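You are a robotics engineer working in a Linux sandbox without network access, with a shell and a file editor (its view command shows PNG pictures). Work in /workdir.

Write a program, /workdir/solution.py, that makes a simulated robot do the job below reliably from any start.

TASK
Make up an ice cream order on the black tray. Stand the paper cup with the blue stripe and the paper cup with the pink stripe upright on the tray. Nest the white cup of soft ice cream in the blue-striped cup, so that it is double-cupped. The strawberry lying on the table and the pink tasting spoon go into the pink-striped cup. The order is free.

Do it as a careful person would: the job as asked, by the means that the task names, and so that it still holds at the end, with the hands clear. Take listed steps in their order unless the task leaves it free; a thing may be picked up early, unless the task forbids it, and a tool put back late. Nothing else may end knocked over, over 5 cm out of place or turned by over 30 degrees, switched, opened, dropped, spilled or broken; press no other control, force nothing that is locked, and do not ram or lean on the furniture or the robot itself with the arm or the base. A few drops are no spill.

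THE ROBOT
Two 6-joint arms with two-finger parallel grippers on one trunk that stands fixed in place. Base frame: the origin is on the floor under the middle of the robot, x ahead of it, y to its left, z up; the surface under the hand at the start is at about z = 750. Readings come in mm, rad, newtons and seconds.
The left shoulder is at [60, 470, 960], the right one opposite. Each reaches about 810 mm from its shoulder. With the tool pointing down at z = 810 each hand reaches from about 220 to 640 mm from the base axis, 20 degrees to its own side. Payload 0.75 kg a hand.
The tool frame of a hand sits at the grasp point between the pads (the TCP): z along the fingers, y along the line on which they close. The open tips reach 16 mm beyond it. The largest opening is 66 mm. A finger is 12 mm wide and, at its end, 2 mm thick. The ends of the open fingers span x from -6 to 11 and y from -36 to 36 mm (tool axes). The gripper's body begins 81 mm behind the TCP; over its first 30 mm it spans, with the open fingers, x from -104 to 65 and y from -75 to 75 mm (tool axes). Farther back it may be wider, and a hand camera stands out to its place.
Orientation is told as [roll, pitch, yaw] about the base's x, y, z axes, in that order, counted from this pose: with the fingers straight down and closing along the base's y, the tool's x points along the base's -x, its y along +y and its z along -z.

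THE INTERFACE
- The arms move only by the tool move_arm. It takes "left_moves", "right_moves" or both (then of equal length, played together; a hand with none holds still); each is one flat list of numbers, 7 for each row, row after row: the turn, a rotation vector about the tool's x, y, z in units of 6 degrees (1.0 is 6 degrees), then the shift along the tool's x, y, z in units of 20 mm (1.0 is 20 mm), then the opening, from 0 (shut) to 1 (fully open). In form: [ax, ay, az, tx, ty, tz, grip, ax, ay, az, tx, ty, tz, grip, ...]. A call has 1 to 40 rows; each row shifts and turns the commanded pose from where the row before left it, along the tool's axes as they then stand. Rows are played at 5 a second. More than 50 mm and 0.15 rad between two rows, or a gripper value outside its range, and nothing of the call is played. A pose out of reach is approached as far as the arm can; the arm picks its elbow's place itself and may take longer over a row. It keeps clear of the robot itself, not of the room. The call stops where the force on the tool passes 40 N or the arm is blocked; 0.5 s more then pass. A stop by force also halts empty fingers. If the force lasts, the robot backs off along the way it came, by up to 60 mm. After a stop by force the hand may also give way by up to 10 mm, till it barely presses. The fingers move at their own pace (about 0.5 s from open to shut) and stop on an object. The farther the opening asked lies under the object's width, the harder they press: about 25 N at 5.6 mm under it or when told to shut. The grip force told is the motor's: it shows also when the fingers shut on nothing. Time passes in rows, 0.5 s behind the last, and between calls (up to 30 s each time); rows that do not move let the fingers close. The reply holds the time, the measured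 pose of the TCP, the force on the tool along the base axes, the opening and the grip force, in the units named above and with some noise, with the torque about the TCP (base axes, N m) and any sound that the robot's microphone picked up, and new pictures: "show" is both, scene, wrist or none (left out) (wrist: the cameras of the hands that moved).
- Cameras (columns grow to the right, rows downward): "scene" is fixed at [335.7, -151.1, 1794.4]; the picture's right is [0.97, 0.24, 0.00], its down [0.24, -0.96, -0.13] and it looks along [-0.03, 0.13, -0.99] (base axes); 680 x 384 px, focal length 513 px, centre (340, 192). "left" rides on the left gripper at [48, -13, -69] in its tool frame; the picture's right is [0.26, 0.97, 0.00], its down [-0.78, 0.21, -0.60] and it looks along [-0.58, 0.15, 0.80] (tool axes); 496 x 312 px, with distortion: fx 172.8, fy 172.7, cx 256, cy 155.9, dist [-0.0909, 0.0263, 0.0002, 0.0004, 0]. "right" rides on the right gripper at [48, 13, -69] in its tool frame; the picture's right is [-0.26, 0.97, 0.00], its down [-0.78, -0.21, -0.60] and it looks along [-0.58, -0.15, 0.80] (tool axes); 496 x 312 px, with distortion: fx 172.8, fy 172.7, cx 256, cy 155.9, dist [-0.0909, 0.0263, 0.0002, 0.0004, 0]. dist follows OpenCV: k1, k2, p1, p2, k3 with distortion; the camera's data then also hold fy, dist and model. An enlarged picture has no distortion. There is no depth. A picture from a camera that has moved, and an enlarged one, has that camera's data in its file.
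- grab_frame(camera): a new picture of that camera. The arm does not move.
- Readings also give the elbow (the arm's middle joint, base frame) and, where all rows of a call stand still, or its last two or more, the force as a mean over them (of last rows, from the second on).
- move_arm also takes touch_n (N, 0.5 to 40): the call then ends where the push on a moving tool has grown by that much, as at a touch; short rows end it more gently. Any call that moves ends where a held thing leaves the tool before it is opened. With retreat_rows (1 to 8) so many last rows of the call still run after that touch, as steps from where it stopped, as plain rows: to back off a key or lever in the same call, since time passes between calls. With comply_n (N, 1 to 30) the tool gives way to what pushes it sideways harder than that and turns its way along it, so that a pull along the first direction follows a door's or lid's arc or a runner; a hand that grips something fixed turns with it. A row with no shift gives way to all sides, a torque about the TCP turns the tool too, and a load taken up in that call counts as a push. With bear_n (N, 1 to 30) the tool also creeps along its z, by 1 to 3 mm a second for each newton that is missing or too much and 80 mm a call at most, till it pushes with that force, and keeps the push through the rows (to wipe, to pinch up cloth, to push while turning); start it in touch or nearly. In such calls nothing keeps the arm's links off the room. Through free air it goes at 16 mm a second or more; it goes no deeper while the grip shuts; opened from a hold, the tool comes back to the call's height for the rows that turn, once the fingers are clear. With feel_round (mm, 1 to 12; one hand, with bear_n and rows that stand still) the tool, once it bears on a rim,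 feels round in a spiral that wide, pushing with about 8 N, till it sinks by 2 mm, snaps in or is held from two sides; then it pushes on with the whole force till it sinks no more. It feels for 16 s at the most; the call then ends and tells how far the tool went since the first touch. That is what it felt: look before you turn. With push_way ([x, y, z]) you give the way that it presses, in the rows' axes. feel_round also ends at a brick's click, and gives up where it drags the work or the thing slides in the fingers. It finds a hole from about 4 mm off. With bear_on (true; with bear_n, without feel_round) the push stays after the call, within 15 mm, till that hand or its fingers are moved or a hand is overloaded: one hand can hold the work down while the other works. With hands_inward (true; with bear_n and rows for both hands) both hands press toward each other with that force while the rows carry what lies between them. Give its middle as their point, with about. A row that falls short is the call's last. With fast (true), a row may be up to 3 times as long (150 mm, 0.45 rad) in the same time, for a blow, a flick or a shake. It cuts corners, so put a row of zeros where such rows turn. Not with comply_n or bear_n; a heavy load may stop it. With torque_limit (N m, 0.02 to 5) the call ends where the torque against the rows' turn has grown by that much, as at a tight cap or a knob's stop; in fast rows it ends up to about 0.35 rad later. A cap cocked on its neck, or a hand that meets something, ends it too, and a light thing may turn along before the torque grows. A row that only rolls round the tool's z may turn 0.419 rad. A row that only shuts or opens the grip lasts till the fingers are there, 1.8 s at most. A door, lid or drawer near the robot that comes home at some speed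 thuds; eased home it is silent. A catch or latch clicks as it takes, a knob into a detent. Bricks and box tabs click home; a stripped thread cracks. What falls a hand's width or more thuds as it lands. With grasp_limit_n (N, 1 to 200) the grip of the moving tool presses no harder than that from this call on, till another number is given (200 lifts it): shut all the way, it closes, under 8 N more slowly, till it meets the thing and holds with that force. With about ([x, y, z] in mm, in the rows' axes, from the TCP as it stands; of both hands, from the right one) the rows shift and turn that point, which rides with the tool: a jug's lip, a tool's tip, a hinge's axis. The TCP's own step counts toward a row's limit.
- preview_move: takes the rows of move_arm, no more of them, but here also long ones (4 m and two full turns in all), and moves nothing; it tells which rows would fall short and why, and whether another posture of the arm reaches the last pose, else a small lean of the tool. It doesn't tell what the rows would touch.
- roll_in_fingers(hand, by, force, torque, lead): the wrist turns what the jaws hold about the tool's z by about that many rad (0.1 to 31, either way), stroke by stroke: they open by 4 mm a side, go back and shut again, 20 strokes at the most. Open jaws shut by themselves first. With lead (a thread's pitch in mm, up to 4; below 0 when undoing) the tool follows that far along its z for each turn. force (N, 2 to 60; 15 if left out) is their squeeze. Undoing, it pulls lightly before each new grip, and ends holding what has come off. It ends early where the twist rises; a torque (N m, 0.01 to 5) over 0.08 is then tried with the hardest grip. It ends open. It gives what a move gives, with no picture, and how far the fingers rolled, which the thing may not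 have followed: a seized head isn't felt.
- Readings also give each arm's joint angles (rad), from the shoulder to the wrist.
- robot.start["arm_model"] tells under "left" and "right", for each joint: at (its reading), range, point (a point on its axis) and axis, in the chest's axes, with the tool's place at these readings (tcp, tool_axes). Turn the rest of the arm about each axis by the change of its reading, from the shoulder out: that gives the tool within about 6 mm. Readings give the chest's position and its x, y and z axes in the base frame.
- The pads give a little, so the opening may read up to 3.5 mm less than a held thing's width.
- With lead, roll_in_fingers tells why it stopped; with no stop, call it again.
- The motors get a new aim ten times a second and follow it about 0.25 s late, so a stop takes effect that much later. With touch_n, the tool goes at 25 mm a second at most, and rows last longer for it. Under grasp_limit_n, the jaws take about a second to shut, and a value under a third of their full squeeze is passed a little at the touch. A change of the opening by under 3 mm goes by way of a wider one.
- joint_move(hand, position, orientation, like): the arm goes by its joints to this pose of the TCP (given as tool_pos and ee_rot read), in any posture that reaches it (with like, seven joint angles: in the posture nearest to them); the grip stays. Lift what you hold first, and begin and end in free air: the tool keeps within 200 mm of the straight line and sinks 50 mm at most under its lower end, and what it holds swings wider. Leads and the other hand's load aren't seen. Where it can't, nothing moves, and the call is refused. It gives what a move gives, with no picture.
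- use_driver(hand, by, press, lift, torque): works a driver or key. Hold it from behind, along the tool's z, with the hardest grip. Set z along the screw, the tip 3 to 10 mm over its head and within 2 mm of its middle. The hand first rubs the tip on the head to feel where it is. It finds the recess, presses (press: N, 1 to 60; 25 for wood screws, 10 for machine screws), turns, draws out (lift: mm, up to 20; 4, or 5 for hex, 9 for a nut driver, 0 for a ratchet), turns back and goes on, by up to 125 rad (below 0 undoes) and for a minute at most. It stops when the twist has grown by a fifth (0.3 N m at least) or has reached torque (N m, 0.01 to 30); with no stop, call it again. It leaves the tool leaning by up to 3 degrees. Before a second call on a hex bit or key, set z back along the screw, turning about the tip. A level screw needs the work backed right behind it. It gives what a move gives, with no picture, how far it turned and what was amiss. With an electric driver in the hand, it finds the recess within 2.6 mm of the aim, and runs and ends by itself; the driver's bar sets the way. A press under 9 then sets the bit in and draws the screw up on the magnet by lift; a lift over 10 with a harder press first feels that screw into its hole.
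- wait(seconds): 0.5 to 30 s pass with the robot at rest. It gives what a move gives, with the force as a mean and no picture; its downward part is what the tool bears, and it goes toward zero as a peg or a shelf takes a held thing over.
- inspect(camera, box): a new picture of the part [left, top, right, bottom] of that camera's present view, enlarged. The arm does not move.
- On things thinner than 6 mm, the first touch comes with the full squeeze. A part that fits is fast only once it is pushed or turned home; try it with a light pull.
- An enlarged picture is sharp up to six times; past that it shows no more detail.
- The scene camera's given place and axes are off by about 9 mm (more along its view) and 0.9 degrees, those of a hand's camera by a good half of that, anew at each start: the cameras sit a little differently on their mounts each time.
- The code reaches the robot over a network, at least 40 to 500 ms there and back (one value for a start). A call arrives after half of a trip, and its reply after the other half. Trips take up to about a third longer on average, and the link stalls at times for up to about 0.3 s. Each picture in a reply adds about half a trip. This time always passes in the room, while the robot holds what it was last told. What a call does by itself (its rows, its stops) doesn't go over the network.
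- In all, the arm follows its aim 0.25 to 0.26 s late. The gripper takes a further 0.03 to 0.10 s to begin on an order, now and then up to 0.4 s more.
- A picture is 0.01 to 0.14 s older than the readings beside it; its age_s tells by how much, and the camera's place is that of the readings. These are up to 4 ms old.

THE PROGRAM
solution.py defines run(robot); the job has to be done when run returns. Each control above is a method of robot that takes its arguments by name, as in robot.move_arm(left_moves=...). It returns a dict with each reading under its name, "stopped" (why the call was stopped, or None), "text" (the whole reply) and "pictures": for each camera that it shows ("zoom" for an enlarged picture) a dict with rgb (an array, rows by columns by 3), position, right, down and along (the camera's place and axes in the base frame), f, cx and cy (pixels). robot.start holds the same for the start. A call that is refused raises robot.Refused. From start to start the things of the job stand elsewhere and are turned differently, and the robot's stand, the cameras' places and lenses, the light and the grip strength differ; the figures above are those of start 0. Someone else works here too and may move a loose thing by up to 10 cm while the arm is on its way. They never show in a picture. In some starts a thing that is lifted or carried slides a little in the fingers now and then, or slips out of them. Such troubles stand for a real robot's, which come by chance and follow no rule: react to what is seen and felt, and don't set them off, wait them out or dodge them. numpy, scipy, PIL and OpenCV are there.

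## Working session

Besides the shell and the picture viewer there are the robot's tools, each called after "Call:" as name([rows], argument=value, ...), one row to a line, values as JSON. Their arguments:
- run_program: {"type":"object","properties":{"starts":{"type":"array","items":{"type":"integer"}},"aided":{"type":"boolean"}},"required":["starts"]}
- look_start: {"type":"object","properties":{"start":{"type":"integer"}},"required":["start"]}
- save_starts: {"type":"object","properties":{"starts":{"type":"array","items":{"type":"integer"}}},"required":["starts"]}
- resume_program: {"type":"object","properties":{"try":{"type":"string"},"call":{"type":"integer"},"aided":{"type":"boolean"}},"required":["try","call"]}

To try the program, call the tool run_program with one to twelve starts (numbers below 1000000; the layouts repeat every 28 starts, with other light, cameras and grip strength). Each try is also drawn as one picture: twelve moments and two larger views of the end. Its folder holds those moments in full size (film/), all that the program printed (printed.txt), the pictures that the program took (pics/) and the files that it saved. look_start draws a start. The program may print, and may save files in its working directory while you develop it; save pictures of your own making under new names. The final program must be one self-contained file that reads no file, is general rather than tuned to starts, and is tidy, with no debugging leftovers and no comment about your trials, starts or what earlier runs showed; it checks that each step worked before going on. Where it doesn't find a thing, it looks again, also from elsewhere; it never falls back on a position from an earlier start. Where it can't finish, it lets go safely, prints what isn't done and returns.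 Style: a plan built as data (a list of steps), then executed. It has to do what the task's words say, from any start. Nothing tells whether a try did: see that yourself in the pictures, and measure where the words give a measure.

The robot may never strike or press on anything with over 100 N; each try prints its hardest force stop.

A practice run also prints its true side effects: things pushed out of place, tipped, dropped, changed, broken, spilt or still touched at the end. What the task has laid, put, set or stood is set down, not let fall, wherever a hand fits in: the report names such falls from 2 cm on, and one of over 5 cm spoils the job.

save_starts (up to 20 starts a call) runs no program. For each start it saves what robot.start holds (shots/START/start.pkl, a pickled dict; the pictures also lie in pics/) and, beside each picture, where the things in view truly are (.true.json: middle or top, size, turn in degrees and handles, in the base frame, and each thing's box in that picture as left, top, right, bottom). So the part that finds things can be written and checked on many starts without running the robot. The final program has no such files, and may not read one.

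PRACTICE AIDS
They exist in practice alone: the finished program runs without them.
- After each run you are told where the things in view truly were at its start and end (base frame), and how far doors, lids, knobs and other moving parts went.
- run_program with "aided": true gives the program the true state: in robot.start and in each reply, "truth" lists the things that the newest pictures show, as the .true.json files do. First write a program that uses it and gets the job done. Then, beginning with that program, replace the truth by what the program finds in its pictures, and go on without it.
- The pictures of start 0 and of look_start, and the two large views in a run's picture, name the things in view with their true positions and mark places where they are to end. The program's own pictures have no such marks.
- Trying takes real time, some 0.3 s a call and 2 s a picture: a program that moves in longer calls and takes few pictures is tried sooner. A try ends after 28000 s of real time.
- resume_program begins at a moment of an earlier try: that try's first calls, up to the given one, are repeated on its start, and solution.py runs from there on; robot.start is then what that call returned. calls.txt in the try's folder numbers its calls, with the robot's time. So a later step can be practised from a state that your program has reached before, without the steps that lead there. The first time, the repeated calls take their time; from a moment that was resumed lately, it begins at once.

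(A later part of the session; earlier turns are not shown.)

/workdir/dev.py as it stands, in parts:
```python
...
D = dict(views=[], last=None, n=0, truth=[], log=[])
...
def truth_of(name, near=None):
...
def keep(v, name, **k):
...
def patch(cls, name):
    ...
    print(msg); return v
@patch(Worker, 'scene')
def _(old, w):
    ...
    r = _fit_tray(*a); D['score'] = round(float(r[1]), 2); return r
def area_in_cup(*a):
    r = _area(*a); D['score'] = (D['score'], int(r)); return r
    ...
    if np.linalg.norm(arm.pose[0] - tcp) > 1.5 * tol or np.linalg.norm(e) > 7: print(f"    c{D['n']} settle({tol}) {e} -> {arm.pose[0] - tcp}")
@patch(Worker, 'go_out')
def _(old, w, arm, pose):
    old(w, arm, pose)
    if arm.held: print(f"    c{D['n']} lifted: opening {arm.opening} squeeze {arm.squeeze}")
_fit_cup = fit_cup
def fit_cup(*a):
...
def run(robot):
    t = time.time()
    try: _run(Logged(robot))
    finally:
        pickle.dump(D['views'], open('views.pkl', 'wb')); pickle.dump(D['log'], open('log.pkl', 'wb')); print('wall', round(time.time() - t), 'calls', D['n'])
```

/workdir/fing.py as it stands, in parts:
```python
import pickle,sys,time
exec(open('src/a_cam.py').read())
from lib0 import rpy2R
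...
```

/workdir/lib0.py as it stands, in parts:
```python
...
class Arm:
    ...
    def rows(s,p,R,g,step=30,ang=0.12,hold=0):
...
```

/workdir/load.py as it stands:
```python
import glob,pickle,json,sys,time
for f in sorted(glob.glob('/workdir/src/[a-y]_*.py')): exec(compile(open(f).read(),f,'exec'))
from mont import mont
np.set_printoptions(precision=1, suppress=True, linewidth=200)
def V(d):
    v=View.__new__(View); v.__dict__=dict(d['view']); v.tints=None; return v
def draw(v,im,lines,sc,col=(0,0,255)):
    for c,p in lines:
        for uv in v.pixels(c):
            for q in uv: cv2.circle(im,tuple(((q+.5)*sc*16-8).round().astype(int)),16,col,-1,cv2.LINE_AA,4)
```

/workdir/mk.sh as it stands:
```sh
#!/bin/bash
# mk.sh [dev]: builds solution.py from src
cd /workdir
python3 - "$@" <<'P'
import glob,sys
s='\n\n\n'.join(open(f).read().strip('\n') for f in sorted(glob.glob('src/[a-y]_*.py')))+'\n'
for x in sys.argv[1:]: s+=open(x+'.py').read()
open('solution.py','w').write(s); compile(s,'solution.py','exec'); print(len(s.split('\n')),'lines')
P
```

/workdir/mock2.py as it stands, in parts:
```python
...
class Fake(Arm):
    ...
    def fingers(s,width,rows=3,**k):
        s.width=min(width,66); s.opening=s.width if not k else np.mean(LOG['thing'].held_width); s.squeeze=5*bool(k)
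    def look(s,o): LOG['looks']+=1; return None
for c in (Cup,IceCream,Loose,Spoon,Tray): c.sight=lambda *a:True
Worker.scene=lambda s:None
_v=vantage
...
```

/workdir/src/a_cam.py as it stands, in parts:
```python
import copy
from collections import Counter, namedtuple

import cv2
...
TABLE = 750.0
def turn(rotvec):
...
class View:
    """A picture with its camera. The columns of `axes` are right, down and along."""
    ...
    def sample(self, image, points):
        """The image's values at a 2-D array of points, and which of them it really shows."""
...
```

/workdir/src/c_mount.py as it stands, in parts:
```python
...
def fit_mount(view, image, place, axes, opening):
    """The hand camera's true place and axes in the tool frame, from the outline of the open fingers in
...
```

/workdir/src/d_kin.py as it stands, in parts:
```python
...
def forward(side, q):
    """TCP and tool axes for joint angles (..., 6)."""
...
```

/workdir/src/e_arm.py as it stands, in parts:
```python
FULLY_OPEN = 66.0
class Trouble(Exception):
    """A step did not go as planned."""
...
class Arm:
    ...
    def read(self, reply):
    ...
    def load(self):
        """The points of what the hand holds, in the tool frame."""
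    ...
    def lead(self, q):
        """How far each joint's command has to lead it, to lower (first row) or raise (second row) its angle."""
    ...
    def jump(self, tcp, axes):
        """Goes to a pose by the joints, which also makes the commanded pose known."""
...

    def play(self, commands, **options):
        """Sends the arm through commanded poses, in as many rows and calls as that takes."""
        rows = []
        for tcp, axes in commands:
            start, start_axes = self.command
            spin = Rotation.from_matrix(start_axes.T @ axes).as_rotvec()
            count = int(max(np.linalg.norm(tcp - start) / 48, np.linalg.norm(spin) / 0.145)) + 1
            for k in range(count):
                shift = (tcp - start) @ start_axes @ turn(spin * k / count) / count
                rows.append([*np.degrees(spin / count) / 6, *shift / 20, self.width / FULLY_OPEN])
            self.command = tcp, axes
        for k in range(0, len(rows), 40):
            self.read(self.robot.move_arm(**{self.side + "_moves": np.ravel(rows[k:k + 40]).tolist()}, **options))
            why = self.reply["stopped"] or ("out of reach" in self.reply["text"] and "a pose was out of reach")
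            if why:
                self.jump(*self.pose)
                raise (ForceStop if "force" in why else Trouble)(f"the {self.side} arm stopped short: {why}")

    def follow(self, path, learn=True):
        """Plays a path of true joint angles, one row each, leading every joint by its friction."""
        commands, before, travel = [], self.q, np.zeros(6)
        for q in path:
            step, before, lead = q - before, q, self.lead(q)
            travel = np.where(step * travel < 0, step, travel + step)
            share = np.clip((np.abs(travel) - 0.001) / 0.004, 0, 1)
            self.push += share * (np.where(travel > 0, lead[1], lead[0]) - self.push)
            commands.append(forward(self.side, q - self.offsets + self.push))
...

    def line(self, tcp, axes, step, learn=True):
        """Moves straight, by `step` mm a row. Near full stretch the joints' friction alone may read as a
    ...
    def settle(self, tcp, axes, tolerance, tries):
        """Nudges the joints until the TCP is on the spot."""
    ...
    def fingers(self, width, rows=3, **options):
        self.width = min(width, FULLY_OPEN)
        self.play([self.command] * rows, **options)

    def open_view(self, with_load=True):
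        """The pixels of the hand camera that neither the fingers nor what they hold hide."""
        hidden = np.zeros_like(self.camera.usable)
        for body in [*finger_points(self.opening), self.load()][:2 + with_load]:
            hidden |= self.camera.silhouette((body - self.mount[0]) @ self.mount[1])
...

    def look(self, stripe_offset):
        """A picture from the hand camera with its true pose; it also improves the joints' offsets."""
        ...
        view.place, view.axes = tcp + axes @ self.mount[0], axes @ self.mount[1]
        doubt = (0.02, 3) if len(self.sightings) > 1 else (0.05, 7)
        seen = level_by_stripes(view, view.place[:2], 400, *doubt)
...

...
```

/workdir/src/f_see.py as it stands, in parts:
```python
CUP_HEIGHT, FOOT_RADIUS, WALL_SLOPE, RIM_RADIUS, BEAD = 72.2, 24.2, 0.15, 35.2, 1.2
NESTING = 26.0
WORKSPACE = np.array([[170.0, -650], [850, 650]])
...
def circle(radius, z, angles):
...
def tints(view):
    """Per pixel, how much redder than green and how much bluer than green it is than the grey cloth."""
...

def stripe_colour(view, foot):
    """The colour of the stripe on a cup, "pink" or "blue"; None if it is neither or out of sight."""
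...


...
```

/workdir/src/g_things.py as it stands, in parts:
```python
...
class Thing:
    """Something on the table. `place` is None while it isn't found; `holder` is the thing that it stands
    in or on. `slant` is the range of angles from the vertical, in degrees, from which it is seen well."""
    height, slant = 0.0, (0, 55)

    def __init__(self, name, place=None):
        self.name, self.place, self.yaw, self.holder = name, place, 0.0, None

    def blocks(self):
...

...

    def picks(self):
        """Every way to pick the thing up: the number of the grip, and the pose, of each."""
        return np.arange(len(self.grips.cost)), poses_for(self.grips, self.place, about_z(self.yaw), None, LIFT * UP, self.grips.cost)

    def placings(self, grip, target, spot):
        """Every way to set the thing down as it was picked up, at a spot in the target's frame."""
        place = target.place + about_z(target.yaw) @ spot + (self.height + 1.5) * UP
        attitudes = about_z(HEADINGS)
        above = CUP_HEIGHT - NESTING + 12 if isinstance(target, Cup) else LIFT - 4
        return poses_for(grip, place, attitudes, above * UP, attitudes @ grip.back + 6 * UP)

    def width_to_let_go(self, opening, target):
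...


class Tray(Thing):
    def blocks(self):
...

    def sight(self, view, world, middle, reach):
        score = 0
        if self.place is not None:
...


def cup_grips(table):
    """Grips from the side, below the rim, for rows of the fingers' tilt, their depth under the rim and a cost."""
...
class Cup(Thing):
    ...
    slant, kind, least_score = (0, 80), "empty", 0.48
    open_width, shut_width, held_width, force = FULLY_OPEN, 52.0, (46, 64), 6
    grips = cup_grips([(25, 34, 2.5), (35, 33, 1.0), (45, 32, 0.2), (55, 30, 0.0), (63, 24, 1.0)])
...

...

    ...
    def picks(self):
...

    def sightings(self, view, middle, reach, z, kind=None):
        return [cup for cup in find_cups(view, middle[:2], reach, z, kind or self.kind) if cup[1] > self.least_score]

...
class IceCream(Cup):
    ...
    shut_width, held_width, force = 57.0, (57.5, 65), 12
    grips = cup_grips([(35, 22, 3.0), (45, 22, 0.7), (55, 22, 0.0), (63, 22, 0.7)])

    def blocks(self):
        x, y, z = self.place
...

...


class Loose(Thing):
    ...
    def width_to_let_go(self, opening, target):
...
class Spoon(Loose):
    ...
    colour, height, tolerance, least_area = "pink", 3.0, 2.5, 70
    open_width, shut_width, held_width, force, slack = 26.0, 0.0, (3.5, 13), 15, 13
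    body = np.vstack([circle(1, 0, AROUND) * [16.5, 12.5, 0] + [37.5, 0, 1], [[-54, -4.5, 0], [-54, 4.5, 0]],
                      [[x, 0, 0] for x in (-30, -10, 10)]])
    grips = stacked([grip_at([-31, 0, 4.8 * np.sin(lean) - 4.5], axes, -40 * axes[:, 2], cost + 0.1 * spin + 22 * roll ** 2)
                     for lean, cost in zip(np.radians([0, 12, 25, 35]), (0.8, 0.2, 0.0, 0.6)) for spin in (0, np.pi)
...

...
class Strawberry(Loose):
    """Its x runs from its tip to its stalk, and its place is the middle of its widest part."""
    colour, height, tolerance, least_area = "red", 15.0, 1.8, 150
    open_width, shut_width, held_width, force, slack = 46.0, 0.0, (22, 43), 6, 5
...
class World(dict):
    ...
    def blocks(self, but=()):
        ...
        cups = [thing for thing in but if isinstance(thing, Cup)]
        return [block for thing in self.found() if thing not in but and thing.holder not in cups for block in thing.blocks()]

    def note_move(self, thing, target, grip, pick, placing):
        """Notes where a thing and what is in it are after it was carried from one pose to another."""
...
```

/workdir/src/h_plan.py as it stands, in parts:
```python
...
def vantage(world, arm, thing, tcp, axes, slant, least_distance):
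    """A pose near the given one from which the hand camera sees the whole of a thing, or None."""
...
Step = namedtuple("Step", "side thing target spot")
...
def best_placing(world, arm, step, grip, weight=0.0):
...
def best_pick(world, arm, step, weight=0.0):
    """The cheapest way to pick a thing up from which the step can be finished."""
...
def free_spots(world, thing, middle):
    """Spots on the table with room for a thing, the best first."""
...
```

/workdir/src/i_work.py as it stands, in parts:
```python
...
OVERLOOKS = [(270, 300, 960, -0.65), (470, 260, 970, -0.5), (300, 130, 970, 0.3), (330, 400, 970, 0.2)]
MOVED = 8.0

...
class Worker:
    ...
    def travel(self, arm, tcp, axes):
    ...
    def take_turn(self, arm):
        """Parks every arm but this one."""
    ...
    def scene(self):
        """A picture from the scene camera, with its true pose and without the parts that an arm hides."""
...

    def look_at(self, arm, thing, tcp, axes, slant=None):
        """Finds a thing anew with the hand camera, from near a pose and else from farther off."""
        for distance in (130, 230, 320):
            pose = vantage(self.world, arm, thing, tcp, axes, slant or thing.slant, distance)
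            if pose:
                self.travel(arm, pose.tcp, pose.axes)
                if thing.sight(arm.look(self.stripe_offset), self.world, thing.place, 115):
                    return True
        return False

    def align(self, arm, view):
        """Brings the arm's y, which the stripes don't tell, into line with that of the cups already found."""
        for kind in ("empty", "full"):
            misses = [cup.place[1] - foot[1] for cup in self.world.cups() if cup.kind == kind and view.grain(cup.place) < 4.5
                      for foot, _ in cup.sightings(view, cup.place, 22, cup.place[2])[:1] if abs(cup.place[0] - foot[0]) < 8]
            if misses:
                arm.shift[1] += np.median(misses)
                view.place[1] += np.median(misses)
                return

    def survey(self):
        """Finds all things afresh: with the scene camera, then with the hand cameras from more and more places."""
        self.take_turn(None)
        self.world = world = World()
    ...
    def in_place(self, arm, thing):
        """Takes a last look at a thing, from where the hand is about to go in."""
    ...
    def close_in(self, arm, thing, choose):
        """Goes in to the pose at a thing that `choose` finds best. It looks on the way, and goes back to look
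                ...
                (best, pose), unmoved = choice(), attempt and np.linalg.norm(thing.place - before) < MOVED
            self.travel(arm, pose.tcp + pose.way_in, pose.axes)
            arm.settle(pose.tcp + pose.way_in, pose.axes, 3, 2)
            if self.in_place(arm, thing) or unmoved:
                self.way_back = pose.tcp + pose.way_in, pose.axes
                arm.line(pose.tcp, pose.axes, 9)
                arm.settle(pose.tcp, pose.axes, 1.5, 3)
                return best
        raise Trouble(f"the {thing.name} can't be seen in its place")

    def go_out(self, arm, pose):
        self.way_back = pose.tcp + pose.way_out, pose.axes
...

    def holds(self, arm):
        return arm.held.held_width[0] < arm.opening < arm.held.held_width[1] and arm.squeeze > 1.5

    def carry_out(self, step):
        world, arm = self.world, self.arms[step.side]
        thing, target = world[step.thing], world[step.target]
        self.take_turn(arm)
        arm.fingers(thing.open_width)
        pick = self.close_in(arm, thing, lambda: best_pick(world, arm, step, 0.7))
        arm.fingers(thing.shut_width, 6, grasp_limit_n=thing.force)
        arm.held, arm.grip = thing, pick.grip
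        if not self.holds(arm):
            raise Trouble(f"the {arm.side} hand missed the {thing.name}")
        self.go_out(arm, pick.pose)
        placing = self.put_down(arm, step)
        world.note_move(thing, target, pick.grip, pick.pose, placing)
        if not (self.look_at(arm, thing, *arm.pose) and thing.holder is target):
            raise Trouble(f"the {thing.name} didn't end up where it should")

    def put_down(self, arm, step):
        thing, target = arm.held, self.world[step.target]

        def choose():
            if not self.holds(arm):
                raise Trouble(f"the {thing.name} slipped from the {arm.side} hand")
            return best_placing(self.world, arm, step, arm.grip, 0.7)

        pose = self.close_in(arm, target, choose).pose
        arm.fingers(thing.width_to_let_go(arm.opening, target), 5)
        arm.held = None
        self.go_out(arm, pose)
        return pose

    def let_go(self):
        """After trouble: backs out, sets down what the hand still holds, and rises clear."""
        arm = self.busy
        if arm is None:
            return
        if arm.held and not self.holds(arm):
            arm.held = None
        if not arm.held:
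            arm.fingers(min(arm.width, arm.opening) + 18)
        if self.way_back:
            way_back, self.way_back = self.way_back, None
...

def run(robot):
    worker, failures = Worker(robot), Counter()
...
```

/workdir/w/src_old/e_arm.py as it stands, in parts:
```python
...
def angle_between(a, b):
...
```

```bash
cd /workdir && cp -r src src_v1 && python3 - <<'E'
import re
def sub(f,a,b,n=1):
    s=open(f).read(); assert s.count(a)>=1,(f,a); open(f,'w').write(s.replace(a,b) if n==0 else s.replace(a,b,n))
A='src/e_arm.py'; G='src/g_things.py'; H='src/h_plan.py'; I='src/i_work.py'
import glob
A,G,H,I=[glob.glob(f'src/{k}_*')[0] for k in 'eghi']
s=open(A).read()
a=s.index('    def play('); b=s.index('    def follow(')
s=s[:a]+'''    def play(self, commands, resumes=5, **options):
        """Sends the arm through commanded poses, in as many rows and calls as that takes. A paper cup that
        gives way may be reported as lost; the move goes on if it is still there."""
        rows, ends, (start, start_axes) = [], [], self.command
        for tcp, axes in commands:
            spin = Rotation.from_matrix(start_axes.T @ axes).as_rotvec()
            count = int(max(np.linalg.norm(tcp - start) / 48, np.linalg.norm(spin) / 0.145)) + 1
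            for k in range(count):
                shift = (tcp - start) @ start_axes @ turn(spin * k / count) / count
                rows.append([*np.degrees(spin / count) / 6, *shift / 20, self.width / FULLY_OPEN])
            start, start_axes, ends = tcp, axes, ends + [len(rows)]
        self.command = start, start_axes
        for k in range(0, len(rows), 40):
            self.read(self.robot.move_arm(**{self.side + "_moves": np.ravel(rows[k:k + 40]).tolist()}, **options))
            why = self.reply["stopped"] or ("out of reach" in self.reply["text"] and "a pose was out of reach")
            if not why:
                continue
            reply = self.reply
            self.jump(*self.pose)
            if "left the tool" not in why:
                raise (ForceStop if "force" in why else Trouble)(f"the {self.side} arm stopped short: {why}")
            if abs(self.opening - self.width) < 3:
                self.width = self.opening - 0.2
            if self.held:
                if not (resumes and self.holds()):
                    raise Trouble(f"the {self.held.name} slipped from the {self.side} hand")
                row = k + int(re.search(r"\\d+|$", why).group() or 1)
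                return self.play(commands[np.searchsorted(ends, row):], resumes - 1, **options)
            return reply
        return self.reply

    def holds(self):
        """Whether the thing is still in the fingers; it also notes how it sits there now."""
        grip = self.held.grip_now(self)
        self.grip = grip or self.grip
        return grip is not None

    def at_rest(self):
        """The command under which no joint creeps."""
        self.push = self.lead(self.q).mean(0)
        return forward(self.side, self.read_q + self.push)

'''+s[b:]
s=s.replace('''        self.play([self.command] * rows, **options)
''','''        self.play([self.at_rest()] * rows, **options)

    def pinch_up(self, widths, force):
        """Shuts the fingers by stages while their tips bear lightly on the table, and lifts them off it."""
        rest = self.at_rest()
        for self.width in widths:
            self.play([rest] * 5, bear_n=3, grasp_limit_n=force)
        self.play([(rest[0] + rise * UP, rest[1]) for rise in (10, 20, 30)])
        self.jump(*self.pose)
''')
a=s.index('    def look('); b=s.index('        doubt = (0.02')
s=s[:a]+'''    def view_of(self, picture):
        view, (tcp, axes) = View(picture), self.pose
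        view.usable, view.place, view.axes = self.open_view(), tcp + axes @ self.mount[0], axes @ self.mount[1]
        return view

    def snapshot(self):
        return self.view_of(self.robot.grab_frame(camera=self.side)["pictures"][self.side])

    def look(self, stripe_offset):
        """A picture from the hand camera with its true pose; it also improves the joints' offsets."""
        picture = self.play([self.at_rest()], show="wrist")["pictures"][self.side]
        if self.opening > FULLY_OPEN - 1 and len(self.sightings) < 2:
            self.open_fingers = np.maximum(self.open_fingers, picture["rgb"].mean(2))
            self.mount = fit_mount(View(picture), self.open_fingers, *self.nominal_mount, FULLY_OPEN)
        view = self.view_of(picture)
'''+s[b:]
s=s.replace('def open_view(self, with_load=True)','def open_view(self)').replace("self.load()][:2 + with_load]:","self.load()]:")
open(A,'w').write(s)
sub('src/a_cam.py','import copy\n','import copy\nimport re\n')

sub(G,'''        self.name, self.place, self.yaw, self.holder = name, place, 0.0, None
''','''        self.name, self.place, self.yaw, self.holder, self.leeway = name, place, 0.0, None, 0.0
''')
sub(G,'''    in or on. `slant` is the range of angles from the vertical, in degrees, from which it is seen well."""''',
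'''    in or on; `leeway` is how far it may have been moved since it was seen. `slant` is the range of angles
    from the vertical, in degrees, from which it is seen well."""''')
sub(G,'''    def placings(self, grip, target, spot):
        """Every way to set''','''    def grasp(self, arm, grip):
        arm.fingers(self.shut_width, 6, grasp_limit_n=self.force)

    def grip_now(self, arm):
        """How the hand holds the thing now; None if it doesn't."""
        return arm.grip if self.held_width[0] < arm.opening < self.held_width[1] and arm.squeeze > 1.5 else None

    def placings(self, grip, target, spot):
        """Every way to set''')
sub(G,"open_width, shut_width, held_width, force = FULLY_OPEN, 52.0, (46, 64), 6","open_width = FULLY_OPEN")
sub(G,'''    def sightings(self''','''    def grasp(self, arm, grip):
        """Dents the cup by a few millimetres; twice as much would crease it."""
        height = (grip.tcp + grip.axes @ TIPS)[2]
        arm.fingers(2 * (FOOT_RADIUS + WALL_SLOPE * height) - 4.0, 7, grasp_limit_n=7)

    def grip_now(self, arm):
        """The squeeze is too light to be felt, so it goes by where the hand camera shows the stripe."""
        view, (tcp, axes) = arm.snapshot(), arm.pose
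        heights = np.arange(5.0, 70)[:, None]
        front = circle(FOOT_RADIUS + WALL_SLOPE * heights + 1.5, heights, np.pi + np.linspace(-0.3, 0.3, 7))
        tint, _ = view.sample(tints(view), tcp + (front - arm.grip.tcp) @ arm.grip.axes @ axes.T)
        stripe = heights[is_stripe(tint, self.colour).mean(1) > 0.5]
        if 5 < len(stripe) < 22 and np.ptp(stripe) < 22:
            grip = arm.grip._replace(tcp=arm.grip.tcp - (stripe.mean() - STRIPE_HEIGHT) * UP)
            return grip if (grip.tcp + grip.axes @ TIPS)[2] < 60 else None
        return None

    def sightings(self''')
sub(G,'''    grips = cup_grips([(35, 22, 3.0), (45, 22, 0.7), (55, 22, 0.0), (63, 22, 0.7)])
''','''    grips = cup_grips([(35, 22, 3.0), (45, 22, 0.7), (55, 22, 0.0), (63, 22, 0.7)])
    grasp, grip_now = Thing.grasp, Thing.grip_now
''')
sub(G,"open_width, shut_width, held_width, force, slack = 26.0, 0.0, (3.5, 13), 15, 13","open_width, held_width, force, slack = 26.0, (3.5, 13), 15, 13")
sub(G,"+ 22 * roll ** 2)","+ 45 * roll ** 2)")
sub(G,'''    def sight(self, view, world, middle, reach):
        found, cup = super()''','''    def picks(self):
        """The fingers stop short of the table, and feel for it as they shut."""
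        numbers, poses = super().picks()
        short = 4 + self.open_width / 2 * np.abs(poses.axes[:, 2, 1:2])
        return numbers, poses._replace(tcp=poses.tcp - short * poses.axes[..., 2])

    def grasp(self, arm, grip):
        arm.pinch_up([self.open_width, 14, 0], self.force)

    def sight(self, view, world, middle, reach):
        found, cup = super()''')
sub(G,'''        return [block for thing in self.found() if thing not in but and thing.holder not in cups for block in thing.blocks()]''',
'''        return [block._replace(radius=block.radius + thing.leeway) for thing in self.found()
                if thing not in but and thing.holder not in cups for block in thing.blocks()]''')
F=glob.glob('src/f_*')[0]
sub(F,"NESTING = 26.0","NESTING, STRIPE_HEIGHT = 26.0, 48.0")
s=open(F).read(); a=s.index('def stripe_colour'); b=s.index('def area_in_cup')
s=s[:a]+'''def is_stripe(tint, colour):
    red, blue = tint[..., 0], tint[..., 1]
    return (red > 0.2) & (blue > 0.15 * red) if colour == "pink" else (red < -0.17) & (blue > 0.1)


def stripe_colour(view, foot):
    """The colour of the stripe on a cup, "pink" or "blue"; None if it is neither or out of sight."""
    offset = view.place - foot
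    if np.linalg.norm(offset[:2]) < 0.55 * (offset[2] - STRIPE_HEIGHT):
        return None
    facing = np.arctan2(offset[1], offset[0]) + np.linspace(-0.6, 0.6, 13)
    tint, seen = view.sample(tints(view), foot + circle(31.5, STRIPE_HEIGHT + np.array([[-3], [0], [3]]), facing))
    return next((colour for colour in ("pink", "blue") if (is_stripe(tint, colour) & seen).mean() > 0.4), None)


'''+s[b:]
open(F,'w').write(s)
sub(G,'"red", 15.0, 1.8, 150','"red", 15.0, 1.8, 90')

s=open(I).read()
a=s.index('    def look_at('); b=s.index('    def align(')
s=s[:a]+'''    def look_at(self, arm, thing, tcp, axes, slant=None):
        """Finds a thing anew with the hand camera, from near a pose and else from farther off. Till then
        the hand keeps clear of wherever the thing may have been moved to."""
        for distance in (130, 230, 320):
            thing.leeway = MOVED_AT_MOST * (thing.holder is self.world["table"] or not arm.held and isinstance(thing, Cup))
            try:
                pose = vantage(self.world, arm, thing, tcp, axes, slant or thing.slant, distance)
                if pose:
                    self.travel(arm, pose.tcp, pose.axes)
            finally:
                thing.leeway = 0.0
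            if pose and thing.sight(arm.look(self.stripe_offset), self.world, thing.place, MOVED_AT_MOST + 15):
                return True
        return False

    def glance(self, but):
        """Notes from the scene camera where the things on the table are now."""
        view, world = self.scene(), self.world
        for thing in world.values():
            if thing.place is not None and thing is not but and thing.holder is world["table"]:
                thing.sight(view, world, thing.place, MOVED_AT_MOST + 15)

'''+s[b:]
s=s.replace("MOVED = 8.0","MOVED, MOVED_AT_MOST = 8.0, 100.0")
a=s.index('    def holds(')
s=s[:a]+'''    def carry_out(self, step):
        world, arm = self.world, self.arms[step.side]
        thing, target = world[step.thing], world[step.target]
        self.take_turn(arm)
        arm.fingers(thing.open_width)
        pick = self.close_in(arm, thing, lambda: best_pick(world, arm, step, 0.7))
        thing.grasp(arm, pick.grip)
        arm.held, arm.grip = thing, pick.grip
        self.go_out(arm, pick.pose)
        self.check_hold(arm)
        self.glance(but=thing)
        placing = self.put_down(arm, step)
        world.note_move(thing, target, arm.grip, pick.pose, placing)
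        if not (self.look_at(arm, thing, *arm.pose) and thing.holder is target):
            raise Trouble(f"the {thing.name} didn't end up where it should")

    def check_hold(self, arm):
        if arm.held and not arm.holds():
            raise Trouble(f"the {arm.held.name} isn't in the {arm.side} hand")

    def put_down(self, arm, step):
        thing, target = arm.held, self.world[step.target]
        pose = self.close_in(arm, target, lambda: best_placing(self.world, arm, step, arm.grip, 0.7)).pose
        arm.held = None
        arm.fingers(thing.width_to_let_go(arm.opening, target), 5)
        self.go_out(arm, pose)
        return pose

    def set_aside(self, arm):
        """Backs out, and sets down on the table what the hand still holds."""
        if arm.held and not arm.holds():
            arm.held = None
        if not arm.held:
            arm.fingers(min(arm.width, arm.opening) + 18)
        if self.way_back:
            way_back, self.way_back = self.way_back, None
            arm.line(*way_back, 10)
        if arm.held:
            for spot in free_spots(self.world, arm.held, arm.pose[0]):
                step = Step(arm.side, arm.held.name, "table", spot)
                if best_placing(self.world, arm, step, arm.grip).cost < 8:
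                    self.put_down(arm, step)
                    break

    def let_go(self):
        """After trouble: frees the hand and raises it clear."""
        arm = self.busy
        for _ in range(3 if arm else 0):
            try:
                self.set_aside(arm)
                tcp, axes = arm.pose
                return arm.line(np.append(tcp[:2], max(tcp[2], TABLE + 150)), axes, 15)
            except Trouble as trouble:
                print(f"While letting go: {trouble}.")


'''+s[s.index('def run('):]
s=s.replace('''            if self.in_place(arm, thing) or unmoved:
                self.way_back = pose.tcp + pose.way_in, pose.axes
                arm.line(pose.tcp, pose.axes, 9)
                arm.settle(pose.tcp, pose.axes, 1.5, 3)
                return best
''','''            if self.in_place(arm, thing) or unmoved:
                self.check_hold(arm)
                tcp = pose.tcp + (pose.axes @ ((arm.grip.tcp - grip.tcp) @ grip.axes) if arm.held else 0)
                self.way_back = pose.tcp + pose.way_in, pose.axes
                arm.line(tcp, pose.axes, 9)
                arm.settle(tcp, pose.axes, 1.5, 3)
                return best._replace(pose=pose._replace(tcp=tcp))
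''').replace('''            self.travel(arm, pose.tcp + pose.way_in, pose.axes)
            arm.settle(''','''            grip = arm.grip
            self.travel(arm, pose.tcp + pose.way_in, pose.axes)
            arm.settle(''')
open(I,'w').write(s)

s=open('dev.py').read()
s=s.replace('''@patch(Worker, 'scene')''','''@patch(Arm, 'holds')
def _(old, arm):
    before = arm.grip; D['snap'] = None; r = old(arm)
    if D['snap'] is None and arm.held.name != 'x': arm.snapshot()
    t = truth_of(arm.held.name, arm.pose[0]); att = arm.pose[1] @ arm.grip.axes.T
    mid = arm.pose[0] - att @ arm.grip.tcp + att[:, 2] * {'white cup': 54, 'spoon': 0, 'strawberry': 0}.get(arm.held.name, 35.5)
    print(f"  [{D['snap'].number} c{D['n']}] holds {arm.held.name}: {r} refit {arm.grip.tcp - before.tcp} turn {np.degrees(angle_between(arm.grip.axes, before.axes)):.0f} op {arm.opening} sq {arm.squeeze} tcp {arm.pose[0]}" + (f" model-true {mid - t['centre']} tilt {t['tilt']} vs {np.degrees(np.arccos(att[2, 2])):.0f}" if t else ''))
    return r
@patch(Arm, 'snapshot')
def _(old, arm):
    v = D['snap'] = old(arm); keep(v, arm.side + ' snap', pose=arm.pose, opening=arm.opening, mount=arm.mount, held=arm.held and arm.held.name, grip=arm.held and tuple(arm.grip)); return v
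@patch(Arm, 'pinch_up')
def _(old, arm, *a):
    n = len(D['log']); p = arm.pose[0] - arm.read_pose[0]; print('    pinch from', arm.pose[0]); old(arm, *a)
    for _, k, r in D['log'][n:]: print('       ', r[arm.side + '_tool_pos'] + p, 'F', r[arm.side + '_contact_force'], 'op', r[arm.side + '_opening'], r[arm.side + '_gripper_force'], 't', r['clock'])
@patch(Worker, 'scene')''')
s=s.replace('''    t = time.time()
    try:''','''    t = time.time()
    for side in SIGN:
        if side not in robot.start.setdefault('pictures', {}): robot.start['pictures'].update(robot.grab_frame(camera=side)['pictures'])
    try:''')
s=s.replace('''@patch(Worker, 'go_out')
def _(old, w, arm, pose):
    old(w, arm, pose)
    if arm.held: print(f"    c{D['n']} lifted: opening {arm.opening} squeeze {arm.squeeze}")
''','')
open('dev.py','w').write(s)
s=open('mock2.py').read()
s=s.replace("    def look(s,o)","    def pinch_up(s,*a): pass\n    def holds(s): return True\n    def look(s,o)").replace("s.opening=s.width if not k else np.mean(LOG['thing'].held_width)","s.opening=s.width if not k else {'spoon':8,'strawberry':31}.get(LOG['thing'].name,58)")
open('mock2.py','w').write(s)
E
./mk.sh dev; (timeout 500 python3 mock2.py 0 1 2 3 4 5 6 7 8 9 10 11 12 13 > w/m2a.txt 2>&1 &) ; timeout 500 python3 mock2.py 14 15 16 17 18 19 20 21 22 23 24 25 26 27 > w/m2b.txt 2>&1; sleep 20; cat w/m2a.txt | head -32; grep -c . w/m2?.txt; grep -B0 -A1 "TROUBLE\|Error" w/m2?.txt; grep NONE w/m2?.txt
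```

```text
1719 lines
Traceback (most recent call last):
  File "/workdir/mock2.py", line 34, in <module>
    try: W.carry_out(st)
         ~~~~~~~~~~~^^^^
  File "/workdir/src/i_work.py", line 167, in carry_out
    pick = self.close_in(arm, thing, lambda: best_pick(world, arm, step, 0.7))
  File "/workdir/src/i_work.py", line 147, in close_in
    if self.in_place(arm, thing) or unmoved:
       ~~~~~~~~~~~~~^^^^^^^^^^^^
  File "/workdir/src/i_work.py", line 127, in in_place
    return thing is self.world["table"] or thing.shows_in_place(arm.look(self.stripe_offset))
                                           ~~~~~~~~~~~~~~~~~~~~^^^^^^^^^^^^^^^^^^^^^^^^^^^^^^
  File "/workdir/src/g_things.py", line 222, in shows_in_place
    coloured, seen = view.sample(colour_mask(view, self.colour).astype(np.float32), inner[None])
                     ^^^^^^^^^^^
AttributeError: 'NoneType' object has no attribute 'sample'
w/m2a.txt:16
w/m2b.txt:16
w/m2a.txt:AttributeError: 'NoneType' object has no attribute 'sample'
--
w/m2b.txt:AttributeError: 'NoneType' object has no attribute 'sample'
```

```bash
cd /workdir && sed -i 's/^Worker.scene=lambda s:None/Worker.scene=lambda s:None; Worker.in_place=lambda *a:True/' mock2.py; (timeout 550 python3 mock2.py 0 1 2 3 4 5 6 7 8 9 10 11 12 13 > w/m2a.txt 2>&1 &) ; timeout 550 python3 mock2.py 14 15 16 17 18 19 20 21 22 23 24 25 26 27 > w/m2b.txt 2>&1; sleep 15; cat w/m2a.txt | head -22; grep -c . w/m2?.txt; grep -B0 -A1 "TROUBLE\|Error" w/m2?.txt; grep NONE w/m2?.txt
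```

```text
0 l spoon 0.8s 122 63 [39, 152, 152, 78] 545 spo d130 s8 m23 a0 v1.00 | pin d205 s16 m47 a72 v1.00 | spo d165 s24 m66 a72 v1.00
0 l straw 2.1s 102 44 [32, 137, 137, 87] 493 str d130 s40 m21 a0 v1.00 | pin d205 s16 m68 a0 v0.98 | str d205 s8 m50 a0 v1.00
0 r pink  0.7s 149 43 [32, 33, 26] 526 pin d255 s64 m130 a0 v1.00 | pin d205 s40 m97 a28 v1.00
0 r blue  1.0s 74 23 [32, 33, 26] 528 blu d165 s64 m61 a0 v1.00 | blu d165 s64 m49 a0 v1.00
0 r white 1.3s 90 40 [32, 69, 106, 82] 514 whi d205 s40 m93 a28 v1.00 | blu d205 s64 m119 a0 v1.00 | whi d205 s40 m87 a28 v1.00
1 r blue  1.0s 97 35 [32, 33, 26] 556 blu d205 s64 m89 a0 v1.00 | blu d165 s64 m50 a0 v1.00
1 r white 1.0s 99 49 [32, 70, 106, 82] 558 whi d205 s40 m94 a28 v1.00 | blu d205 s64 m127 a29 v1.00 | whi d255 s64 m128 a0 v1.00
1 l spoon 0.9s 127 57 [38, 189, 118, 78] 484 spo d166 s48 m11 a0 v1.00 | pin d255 s16 m76 a0 v1.00 | spo d205 s8 m56 a0 v1.00
1 l straw 1.5s 93 48 [32, 147, 143, 87] 555 str d165 s24 m32 a0 v1.00 | pin d205 s8 m56 a0 v1.00 | str d165 s8 m30 a0 v0.98
1 l pink  1.1s 75 33 [31, 33, 26] 538 pin d205 s40 m103 a28 v1.00 | pin d255 s64 m127 a0 v1.00
2 l spoon 1.0s 113 57 [39, 152, 152, 78] 545 spo d130 s8 m22 a0 v1.00 | pin d205 s16 m44 a72 v1.00 | spo d205 s16 m58 a67 v0.98
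2 l straw 1.5s 99 54 [32, 144, 139, 83] 553 str d165 s48 m35 a0 v1.00 | pin d205 s8 m61 a0 v1.00 | str d205 s8 m51 a0 v1.00
2 l pink  0.9s 69 27 [31, 33, 26] 527 pin d205 s64 m85 a0 v1.00 | pin d205 s64 m81 a0 v1.00
2 l blue  1.0s 72 25 [31, 33, 26] 492 blu d165 s64 m58 a0 v1.00 | blu d165 s64 m52 a0 v1.00
2 r white 1.0s 130 45 [32, 70, 106, 82] 522 whi d205 s40 m93 a28 v1.00 | blu d205 s64 m132 a0 v1.00 | whi d255 s64 m118 a0 v1.00
3 l spoon 2.0s 120 59 [39, 152, 152, 78] 540 spo d130 s8 m23 a0 v1.00 | pin d205 s16 m44 a72 v1.00 | spo d205 s16 m58 a67 v0.98
3 l straw 1.4s 101 52 [32, 145, 142, 87] 558 str d165 s48 m53 a0 v1.00 | pin d205 s8 m57 a0 v0.98 | str d205 s16 m44 a0 v0.98
3 l pink  1.0s 67 29 [31, 33, 26] 506 pin d205 s40 m96 a23 v1.00 | pin d205 s64 m71 a0 v1.00
3 r blue  1.2s 116 23 [32, 33, 26] 532 blu d165 s64 m58 a0 v1.00 | blu d165 s64 m57 a0 v1.00
3 r white 1.2s 94 44 [31, 71, 106, 82] 488 whi d205 s40 m94 a28 v1.00 | blu d205 s64 m117 a0 v1.00 | whi d205 s40 m89 a27 v1.00
4 l spoon 1.0s 120 67 [41, 153, 151, 78] 529 spo d166 s40 m8 a0 v1.00 | pin d205 s16 m50 a65 v1.00 | spo d165 s16 m43 a29 v1.00
4 l straw 1.3s 109 58 [32, 145, 137, 81] 548 str d205 s48 m72 a0 v1.00 | pin d205 s8 m57 a0 v1.00 | str d205 s16 m46 a0 v0.98
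w/m2a.txt:72
w/m2b.txt:70
```

Call:
run_program(starts=[113,119], aided=true)

```text
start 113: the program ran to its end; ended at 339 s after 160 calls; force stops 0; side effects: none; picture: runs/017_start113/film.png
truly, at the start (base frame, mm): blue striped paper cup middle [300.0, -61.0, 786.0], turned 7.0 degrees; serving tray middle [594.0, -58.0, 758.0], turned 93.0 degrees; small white ice cream cup middle [351.0, -241.0, 804.0], turned -35.0 degrees; pink striped paper cup middle [416.0, 267.0, 786.0], turned -104.0 degrees; strawberry middle [684.0, 205.0, 765.0], turned 6.0 degrees; tasting spoon middle [411.0, 159.0, 752.0], turned -40.0 degrees; marker pen middle [500.0, -270.0, 759.0], turned -85.0 degrees
truly, at the end (base frame, mm): blue striped paper cup middle [628.0, -106.0, 790.0], turned -96.0 degrees; serving tray middle [594.0, -58.0, 758.0], turned 93.0 degrees; small white ice cream cup middle [628.0, -106.0, 834.0], turned -109.0 degrees; pink striped paper cup middle [526.0, -45.0, 790.0], turned 152.0 degrees; strawberry middle [529.0, -51.0, 776.0], turned 74.0 degrees; tasting spoon middle [512.0, -32.0, 807.0], turned 2.0 degrees; sundae bowl middle [290.0, -620.0, 773.0], turned -90.0 degrees; paper cup middle [505.0, 590.0, 786.0], turned -40.0 degrees; sundae bowl middle [290.0, -755.0, 773.0], turned -90.0 degrees; kitchen scale tare button middle [464.0, -695.0, 769.0], slid to -0.0 (shut 0.0, open 2.0); paper cup middle [510.0, 690.0, 786.0], turned -90.0 degrees; kitchen scale middle [550.0, -640.0, 759.0], turned -90.0 degrees; marker pen middle [500.0, -270.0, 759.0], turned -85.0 degrees; green striped paper cup middle [615.0, 590.0, 786.0], turned 160.0 degrees; data lead plug middle [606.0, -502.0, 753.0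], turned -140.0 degrees; dial middle [480.0, -820.0, 798.0], turned to 0.0 degrees (shut 0.0, open 355.0)
truly, parts that move: dial turns from 0 (shut) to 355 (open) degrees: 0 at the start, 0 to 0 on the way, 0 at the end; kitchen scale tare button slides from 0 (shut) to 2 (open) mm: -0 at the start, -0 to -0 on the way, -0 at the end
 0.5, 1.6]), 0.6) [3.2 4. ]
   !! call 132 move_arm stopped in row 7 (left hand): the held thing left the tool; the commanded pose is now the measured one
    c133 fingers 57: opening 56.4 squeeze 2.2 tcp [419.7 261.9 803.6] tilt 55 stretch 470
  [41 c135] holds pink cup: True refit [0. 0. 1.] turn 0 op 56.3 sq 1.5 tcp [419.3 262.  833.2] model-true [3.4 3.3 0.1] tilt 0 vs 0
  [42 c136] scene, offset -0.6680470697958434
  [43 c138] scene, offset -0.6680470697958434
      tray: found 0.77 [595.2 -57.  754. ] in None  moved 1.5 err [1.2 1. ] yaw err -1
      in place tray: True None [1.2 1. ]
  [44 c139] holds pink cup: True refit [ 0.  0. -2.] turn 0 op 56.3 sq 1.5 tcp [519.5 -37.  834.7] model-true [2.3 2.6 0.6] tilt 2 vs 0
    c142 fingers 66: opening 65.8 squeeze 0.1 tcp [519.9 -37.1 804.9] tilt 55 stretch 530
  [45 c145] left look at tcp [403.3 -11.8 924.6] corr [ 1.1  1.9 -0.4]
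      pink cup: found [0.87] [532.1 -39.6 754. ] in tray  moved 4.1 err [6.1 5.4]
SURVEY (call 145)
  [46 c147] scene, offset -0.6680470697958434
      tray: found 0.78 [594.8 -57.4 754. ] in None  err [0.8 0.6] yaw err -1
      white cup: found [0.65, 0.16] [ 629.9 -103.6  754. ] in tray  err [1.9 2.4]
      spoon: NOT FOUND [] true [512.0, -32.0, 807.0] tilt 85 z [753.0, 862.0]
      strawberry: NOT FOUND [] true [529.0, -51.0, 776.0] tilt 105 z [753.0, 798.0]
  [47 c149] left look at tcp [267.7 299.5 960.3] corr [-0.8 -0.3 -0.2]
  [48 c152] right look at tcp [ 267.9 -301.2  958.5] corr [-0.5 -1.6 -2.1]
  [49 c154] right look at tcp [ 388.2 -200.9  899.4] corr [-0.9  0.1 -1.3]
      cup: found [0.78] [530.2 -40.8 754. ] in tray pink moved 2.1 err [4.2 4.2]
  [50 c156] right look at tcp [ 448.1 -205.4  899.9] corr [ 0.1 -0.1  0.3]
      white cup: found [0.9] [ 631.6 -102.7  780. ] in blue cup  moved 26.1 err [3.6 3.3] true [628.0, -106.0, 834.0] tilt 0 z [780.0, 888.0]
  [51 c158] right look at tcp [ 482.  -125.9  951.4] corr [-1.3  0.9 -3.3]
      pink cup: found [0.91] [529.7 -42.4 754. ] in tray  moved 1.7 err [3.7 2.6]
  [52 c159] right look at tcp [ 481.7 -125.9  948.5] corr [-0.2  0.  -2.9]
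      spoon: found ([], 257) [529.7 -42.4 754. ] in pink cup  true [512.0, -32.0, 807.0] tilt 85 z [753.0, 862.0]
      strawberry: found ([], 526) [529.7 -42.4 754. ] in pink cup  true [529.0, -51.0, 776.0] tilt 105 z [753.0, 798.0]
   missing [] left [] others [array([617.3, 590.8]), array([508.2, 590.3])] shift [array([11.9,  1.8,  1.6]), array([4.5, 5.7, 0.2])]
wall 628 calls 160

start 119: the program ran to its end; ended at 519 s after 204 calls; force stops 0; side effects: none; picture: runs/017_start119/film.png
truly, at the start (base frame, mm): blue striped paper cup middle [273.0, -148.0, 786.0], turned -89.0 degrees; serving tray middle [626.0, -100.0, 758.0], turned -90.0 degrees; small white ice cream cup middle [384.0, -116.0, 804.0], turned -75.0 degrees; pink striped paper cup middle [495.0, 199.0, 786.0], turned -133.0 degrees; strawberry middle [663.0, 150.0, 765.0], turned 78.0 degrees; tasting spoon middle [351.0, 2.0, 752.0], turned -84.0 degrees; marker pen middle [550.0, -320.0, 759.0], turned -85.0 degrees
truly, at the end (base frame, mm): blue striped paper cup middle [532.0, -113.0, 790.0], turned -132.0 degrees; serving tray middle [626.0, -100.0, 758.0], turned -90.0 degrees; small white ice cream cup middle [532.0, -113.0, 832.0], turned -129.0 degrees; pink striped paper cup middle [668.0, -124.0, 790.0], turned 161.0 degrees; strawberry middle [668.0, -123.0, 773.0], turned -75.0 degrees; tasting spoon middle [682.0, -135.0, 806.0], turned 87.0 degrees; sundae bowl middle [340.0, -670.0, 773.0], turned -90.0 degrees; paper cup middle [555.0, 540.0, 786.0], turned -40.0 degrees; paper cup middle [560.0, 640.0, 786.0], turned -90.0 degrees; sundae bowl middle [340.0, -805.0, 773.0], turned -90.0 degrees; marker pen middle [550.0, -320.0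, 759.0], turned -85.0 degrees; kitchen scale tare button middle [514.0, -745.0, 769.0], slid to -0.0 (shut 0.0, open 2.0)
truly, parts that move: kitchen scale tare button slides from 0 (shut) to 2 (open) mm: -0 at the start, -0 to -0 on the way, -0 at the end
c168] right look at tcp [353.5 -54.4 902.8] corr [-0.8  0.7 -0.6]
      pink cup: found [0.72] [359.   7. 750.] in table  moved 7.2 err [6. 9.]
  [58 c172] right look at tcp [370.5 -48.4 803.9] corr [ 0.8 -0.   1.2]
      in place pink cup: True (array([ 0. , -1.9,  1.3]), 0.59) [6. 9.]
    c175 fingers 57: opening 56.7 squeeze 1.5 tcp [363.3  -1.8 803.3] tilt 55 stretch 446
   !! call 176 move_arm stopped in row 1 (right hand): the held thing left the tool; the commanded pose is now the measured one
  [59 c178] holds pink cup: True refit [ 0.   0.  -0.5] turn 0 op 56.5 sq 1.4 tcp [363.9  -2.2 803.2] model-true [6.1 8.6 0.7] tilt 0 vs 1
  [60 c180] holds pink cup: True refit [0. 0. 0.] turn 0 op 56.5 sq 1.4 tcp [360.1  -3.5 833.7] model-true [6.5 8.2 0.1] tilt 1 vs 1
  [61 c181] scene, offset 12.005141205764371
    c184 settle(3) [ 7.  -2.7 13.3] -> [-0.9  0.5 -1.6]
  [62 c185] scene, offset 12.005141205764371
      tray: found 0.65 [611.4 -98.2 754. ] in None  moved 1.4 err [-14.6   1.8] yaw err -180
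      in place tray: True None [-14.6   1.8]
  [63 c186] holds pink cup: True refit [0.  0.  1.5] turn 0 op 56.4 sq 1.4 tcp [ 669.8 -124.7  834. ] model-true [ 9.3  7.1 -0.1] tilt 3 vs 0
    c190 settle(1.5) [1.  1.8 7.8] -> [ 0.4 -0.  -0.9]
    c191 fingers 66: opening 65.6 squeeze 0.3 tcp [ 670.7 -125.2  808.1] tilt 55 stretch 563
  [64 c194] right look at tcp [ 612.6 -248.5  903.8] corr [ 1.1 -0.1  1. ]
      pink cup: found [0.62] [ 675.8 -117.8  754. ] in tray  moved 1.7 err [7.8 6.2]
SURVEY (call 194)
  [65 c196] scene, offset 12.005141205764371
      tray: found 0.57 [610.2 -96.2 754. ] in None  err [-15.8   3.8] yaw err 180
      white cup: found [0.92, 0.16] [ 540.6 -109.7  754. ] in tray  err [8.6 3.3]
      spoon: found ([], 112) [ 675.4 -119.8  754. ] in pink cup  true [682.0, -135.0, 806.0] tilt 110 z [754.0, 858.0]
      strawberry: found ([], 194) [ 675.4 -119.8  754. ] in pink cup  true [668.0, -123.0, 773.0] tilt 0 z [758.0, 787.0]
  [66 c198] left look at tcp [263.7 296.1 955. ] corr [-1.9 -1.  -2.4]
  [67 c201] right look at tcp [ 269.  -301.9  960.1] corr [-0.9 -1.2 -1.7]
  [68 c203] right look at tcp [ 355.7 -219.5  902. ] corr [-0.5  0.6  0.7]
      white cup: found [0.93] [ 537.2 -107.9  780. ] in blue cup  moved 26.3 err [5.2 5.1] true [532.0, -113.0, 832.0] tilt 0 z [777.0, 886.0]
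   missing [] left [] others [array([560.2, 542.7]), array([670.6, 542.7])] shift [array([ 6.5,  1.3, -1.3]), array([ 2. , 11.9, -1.7])]
wall 893 calls 204
```

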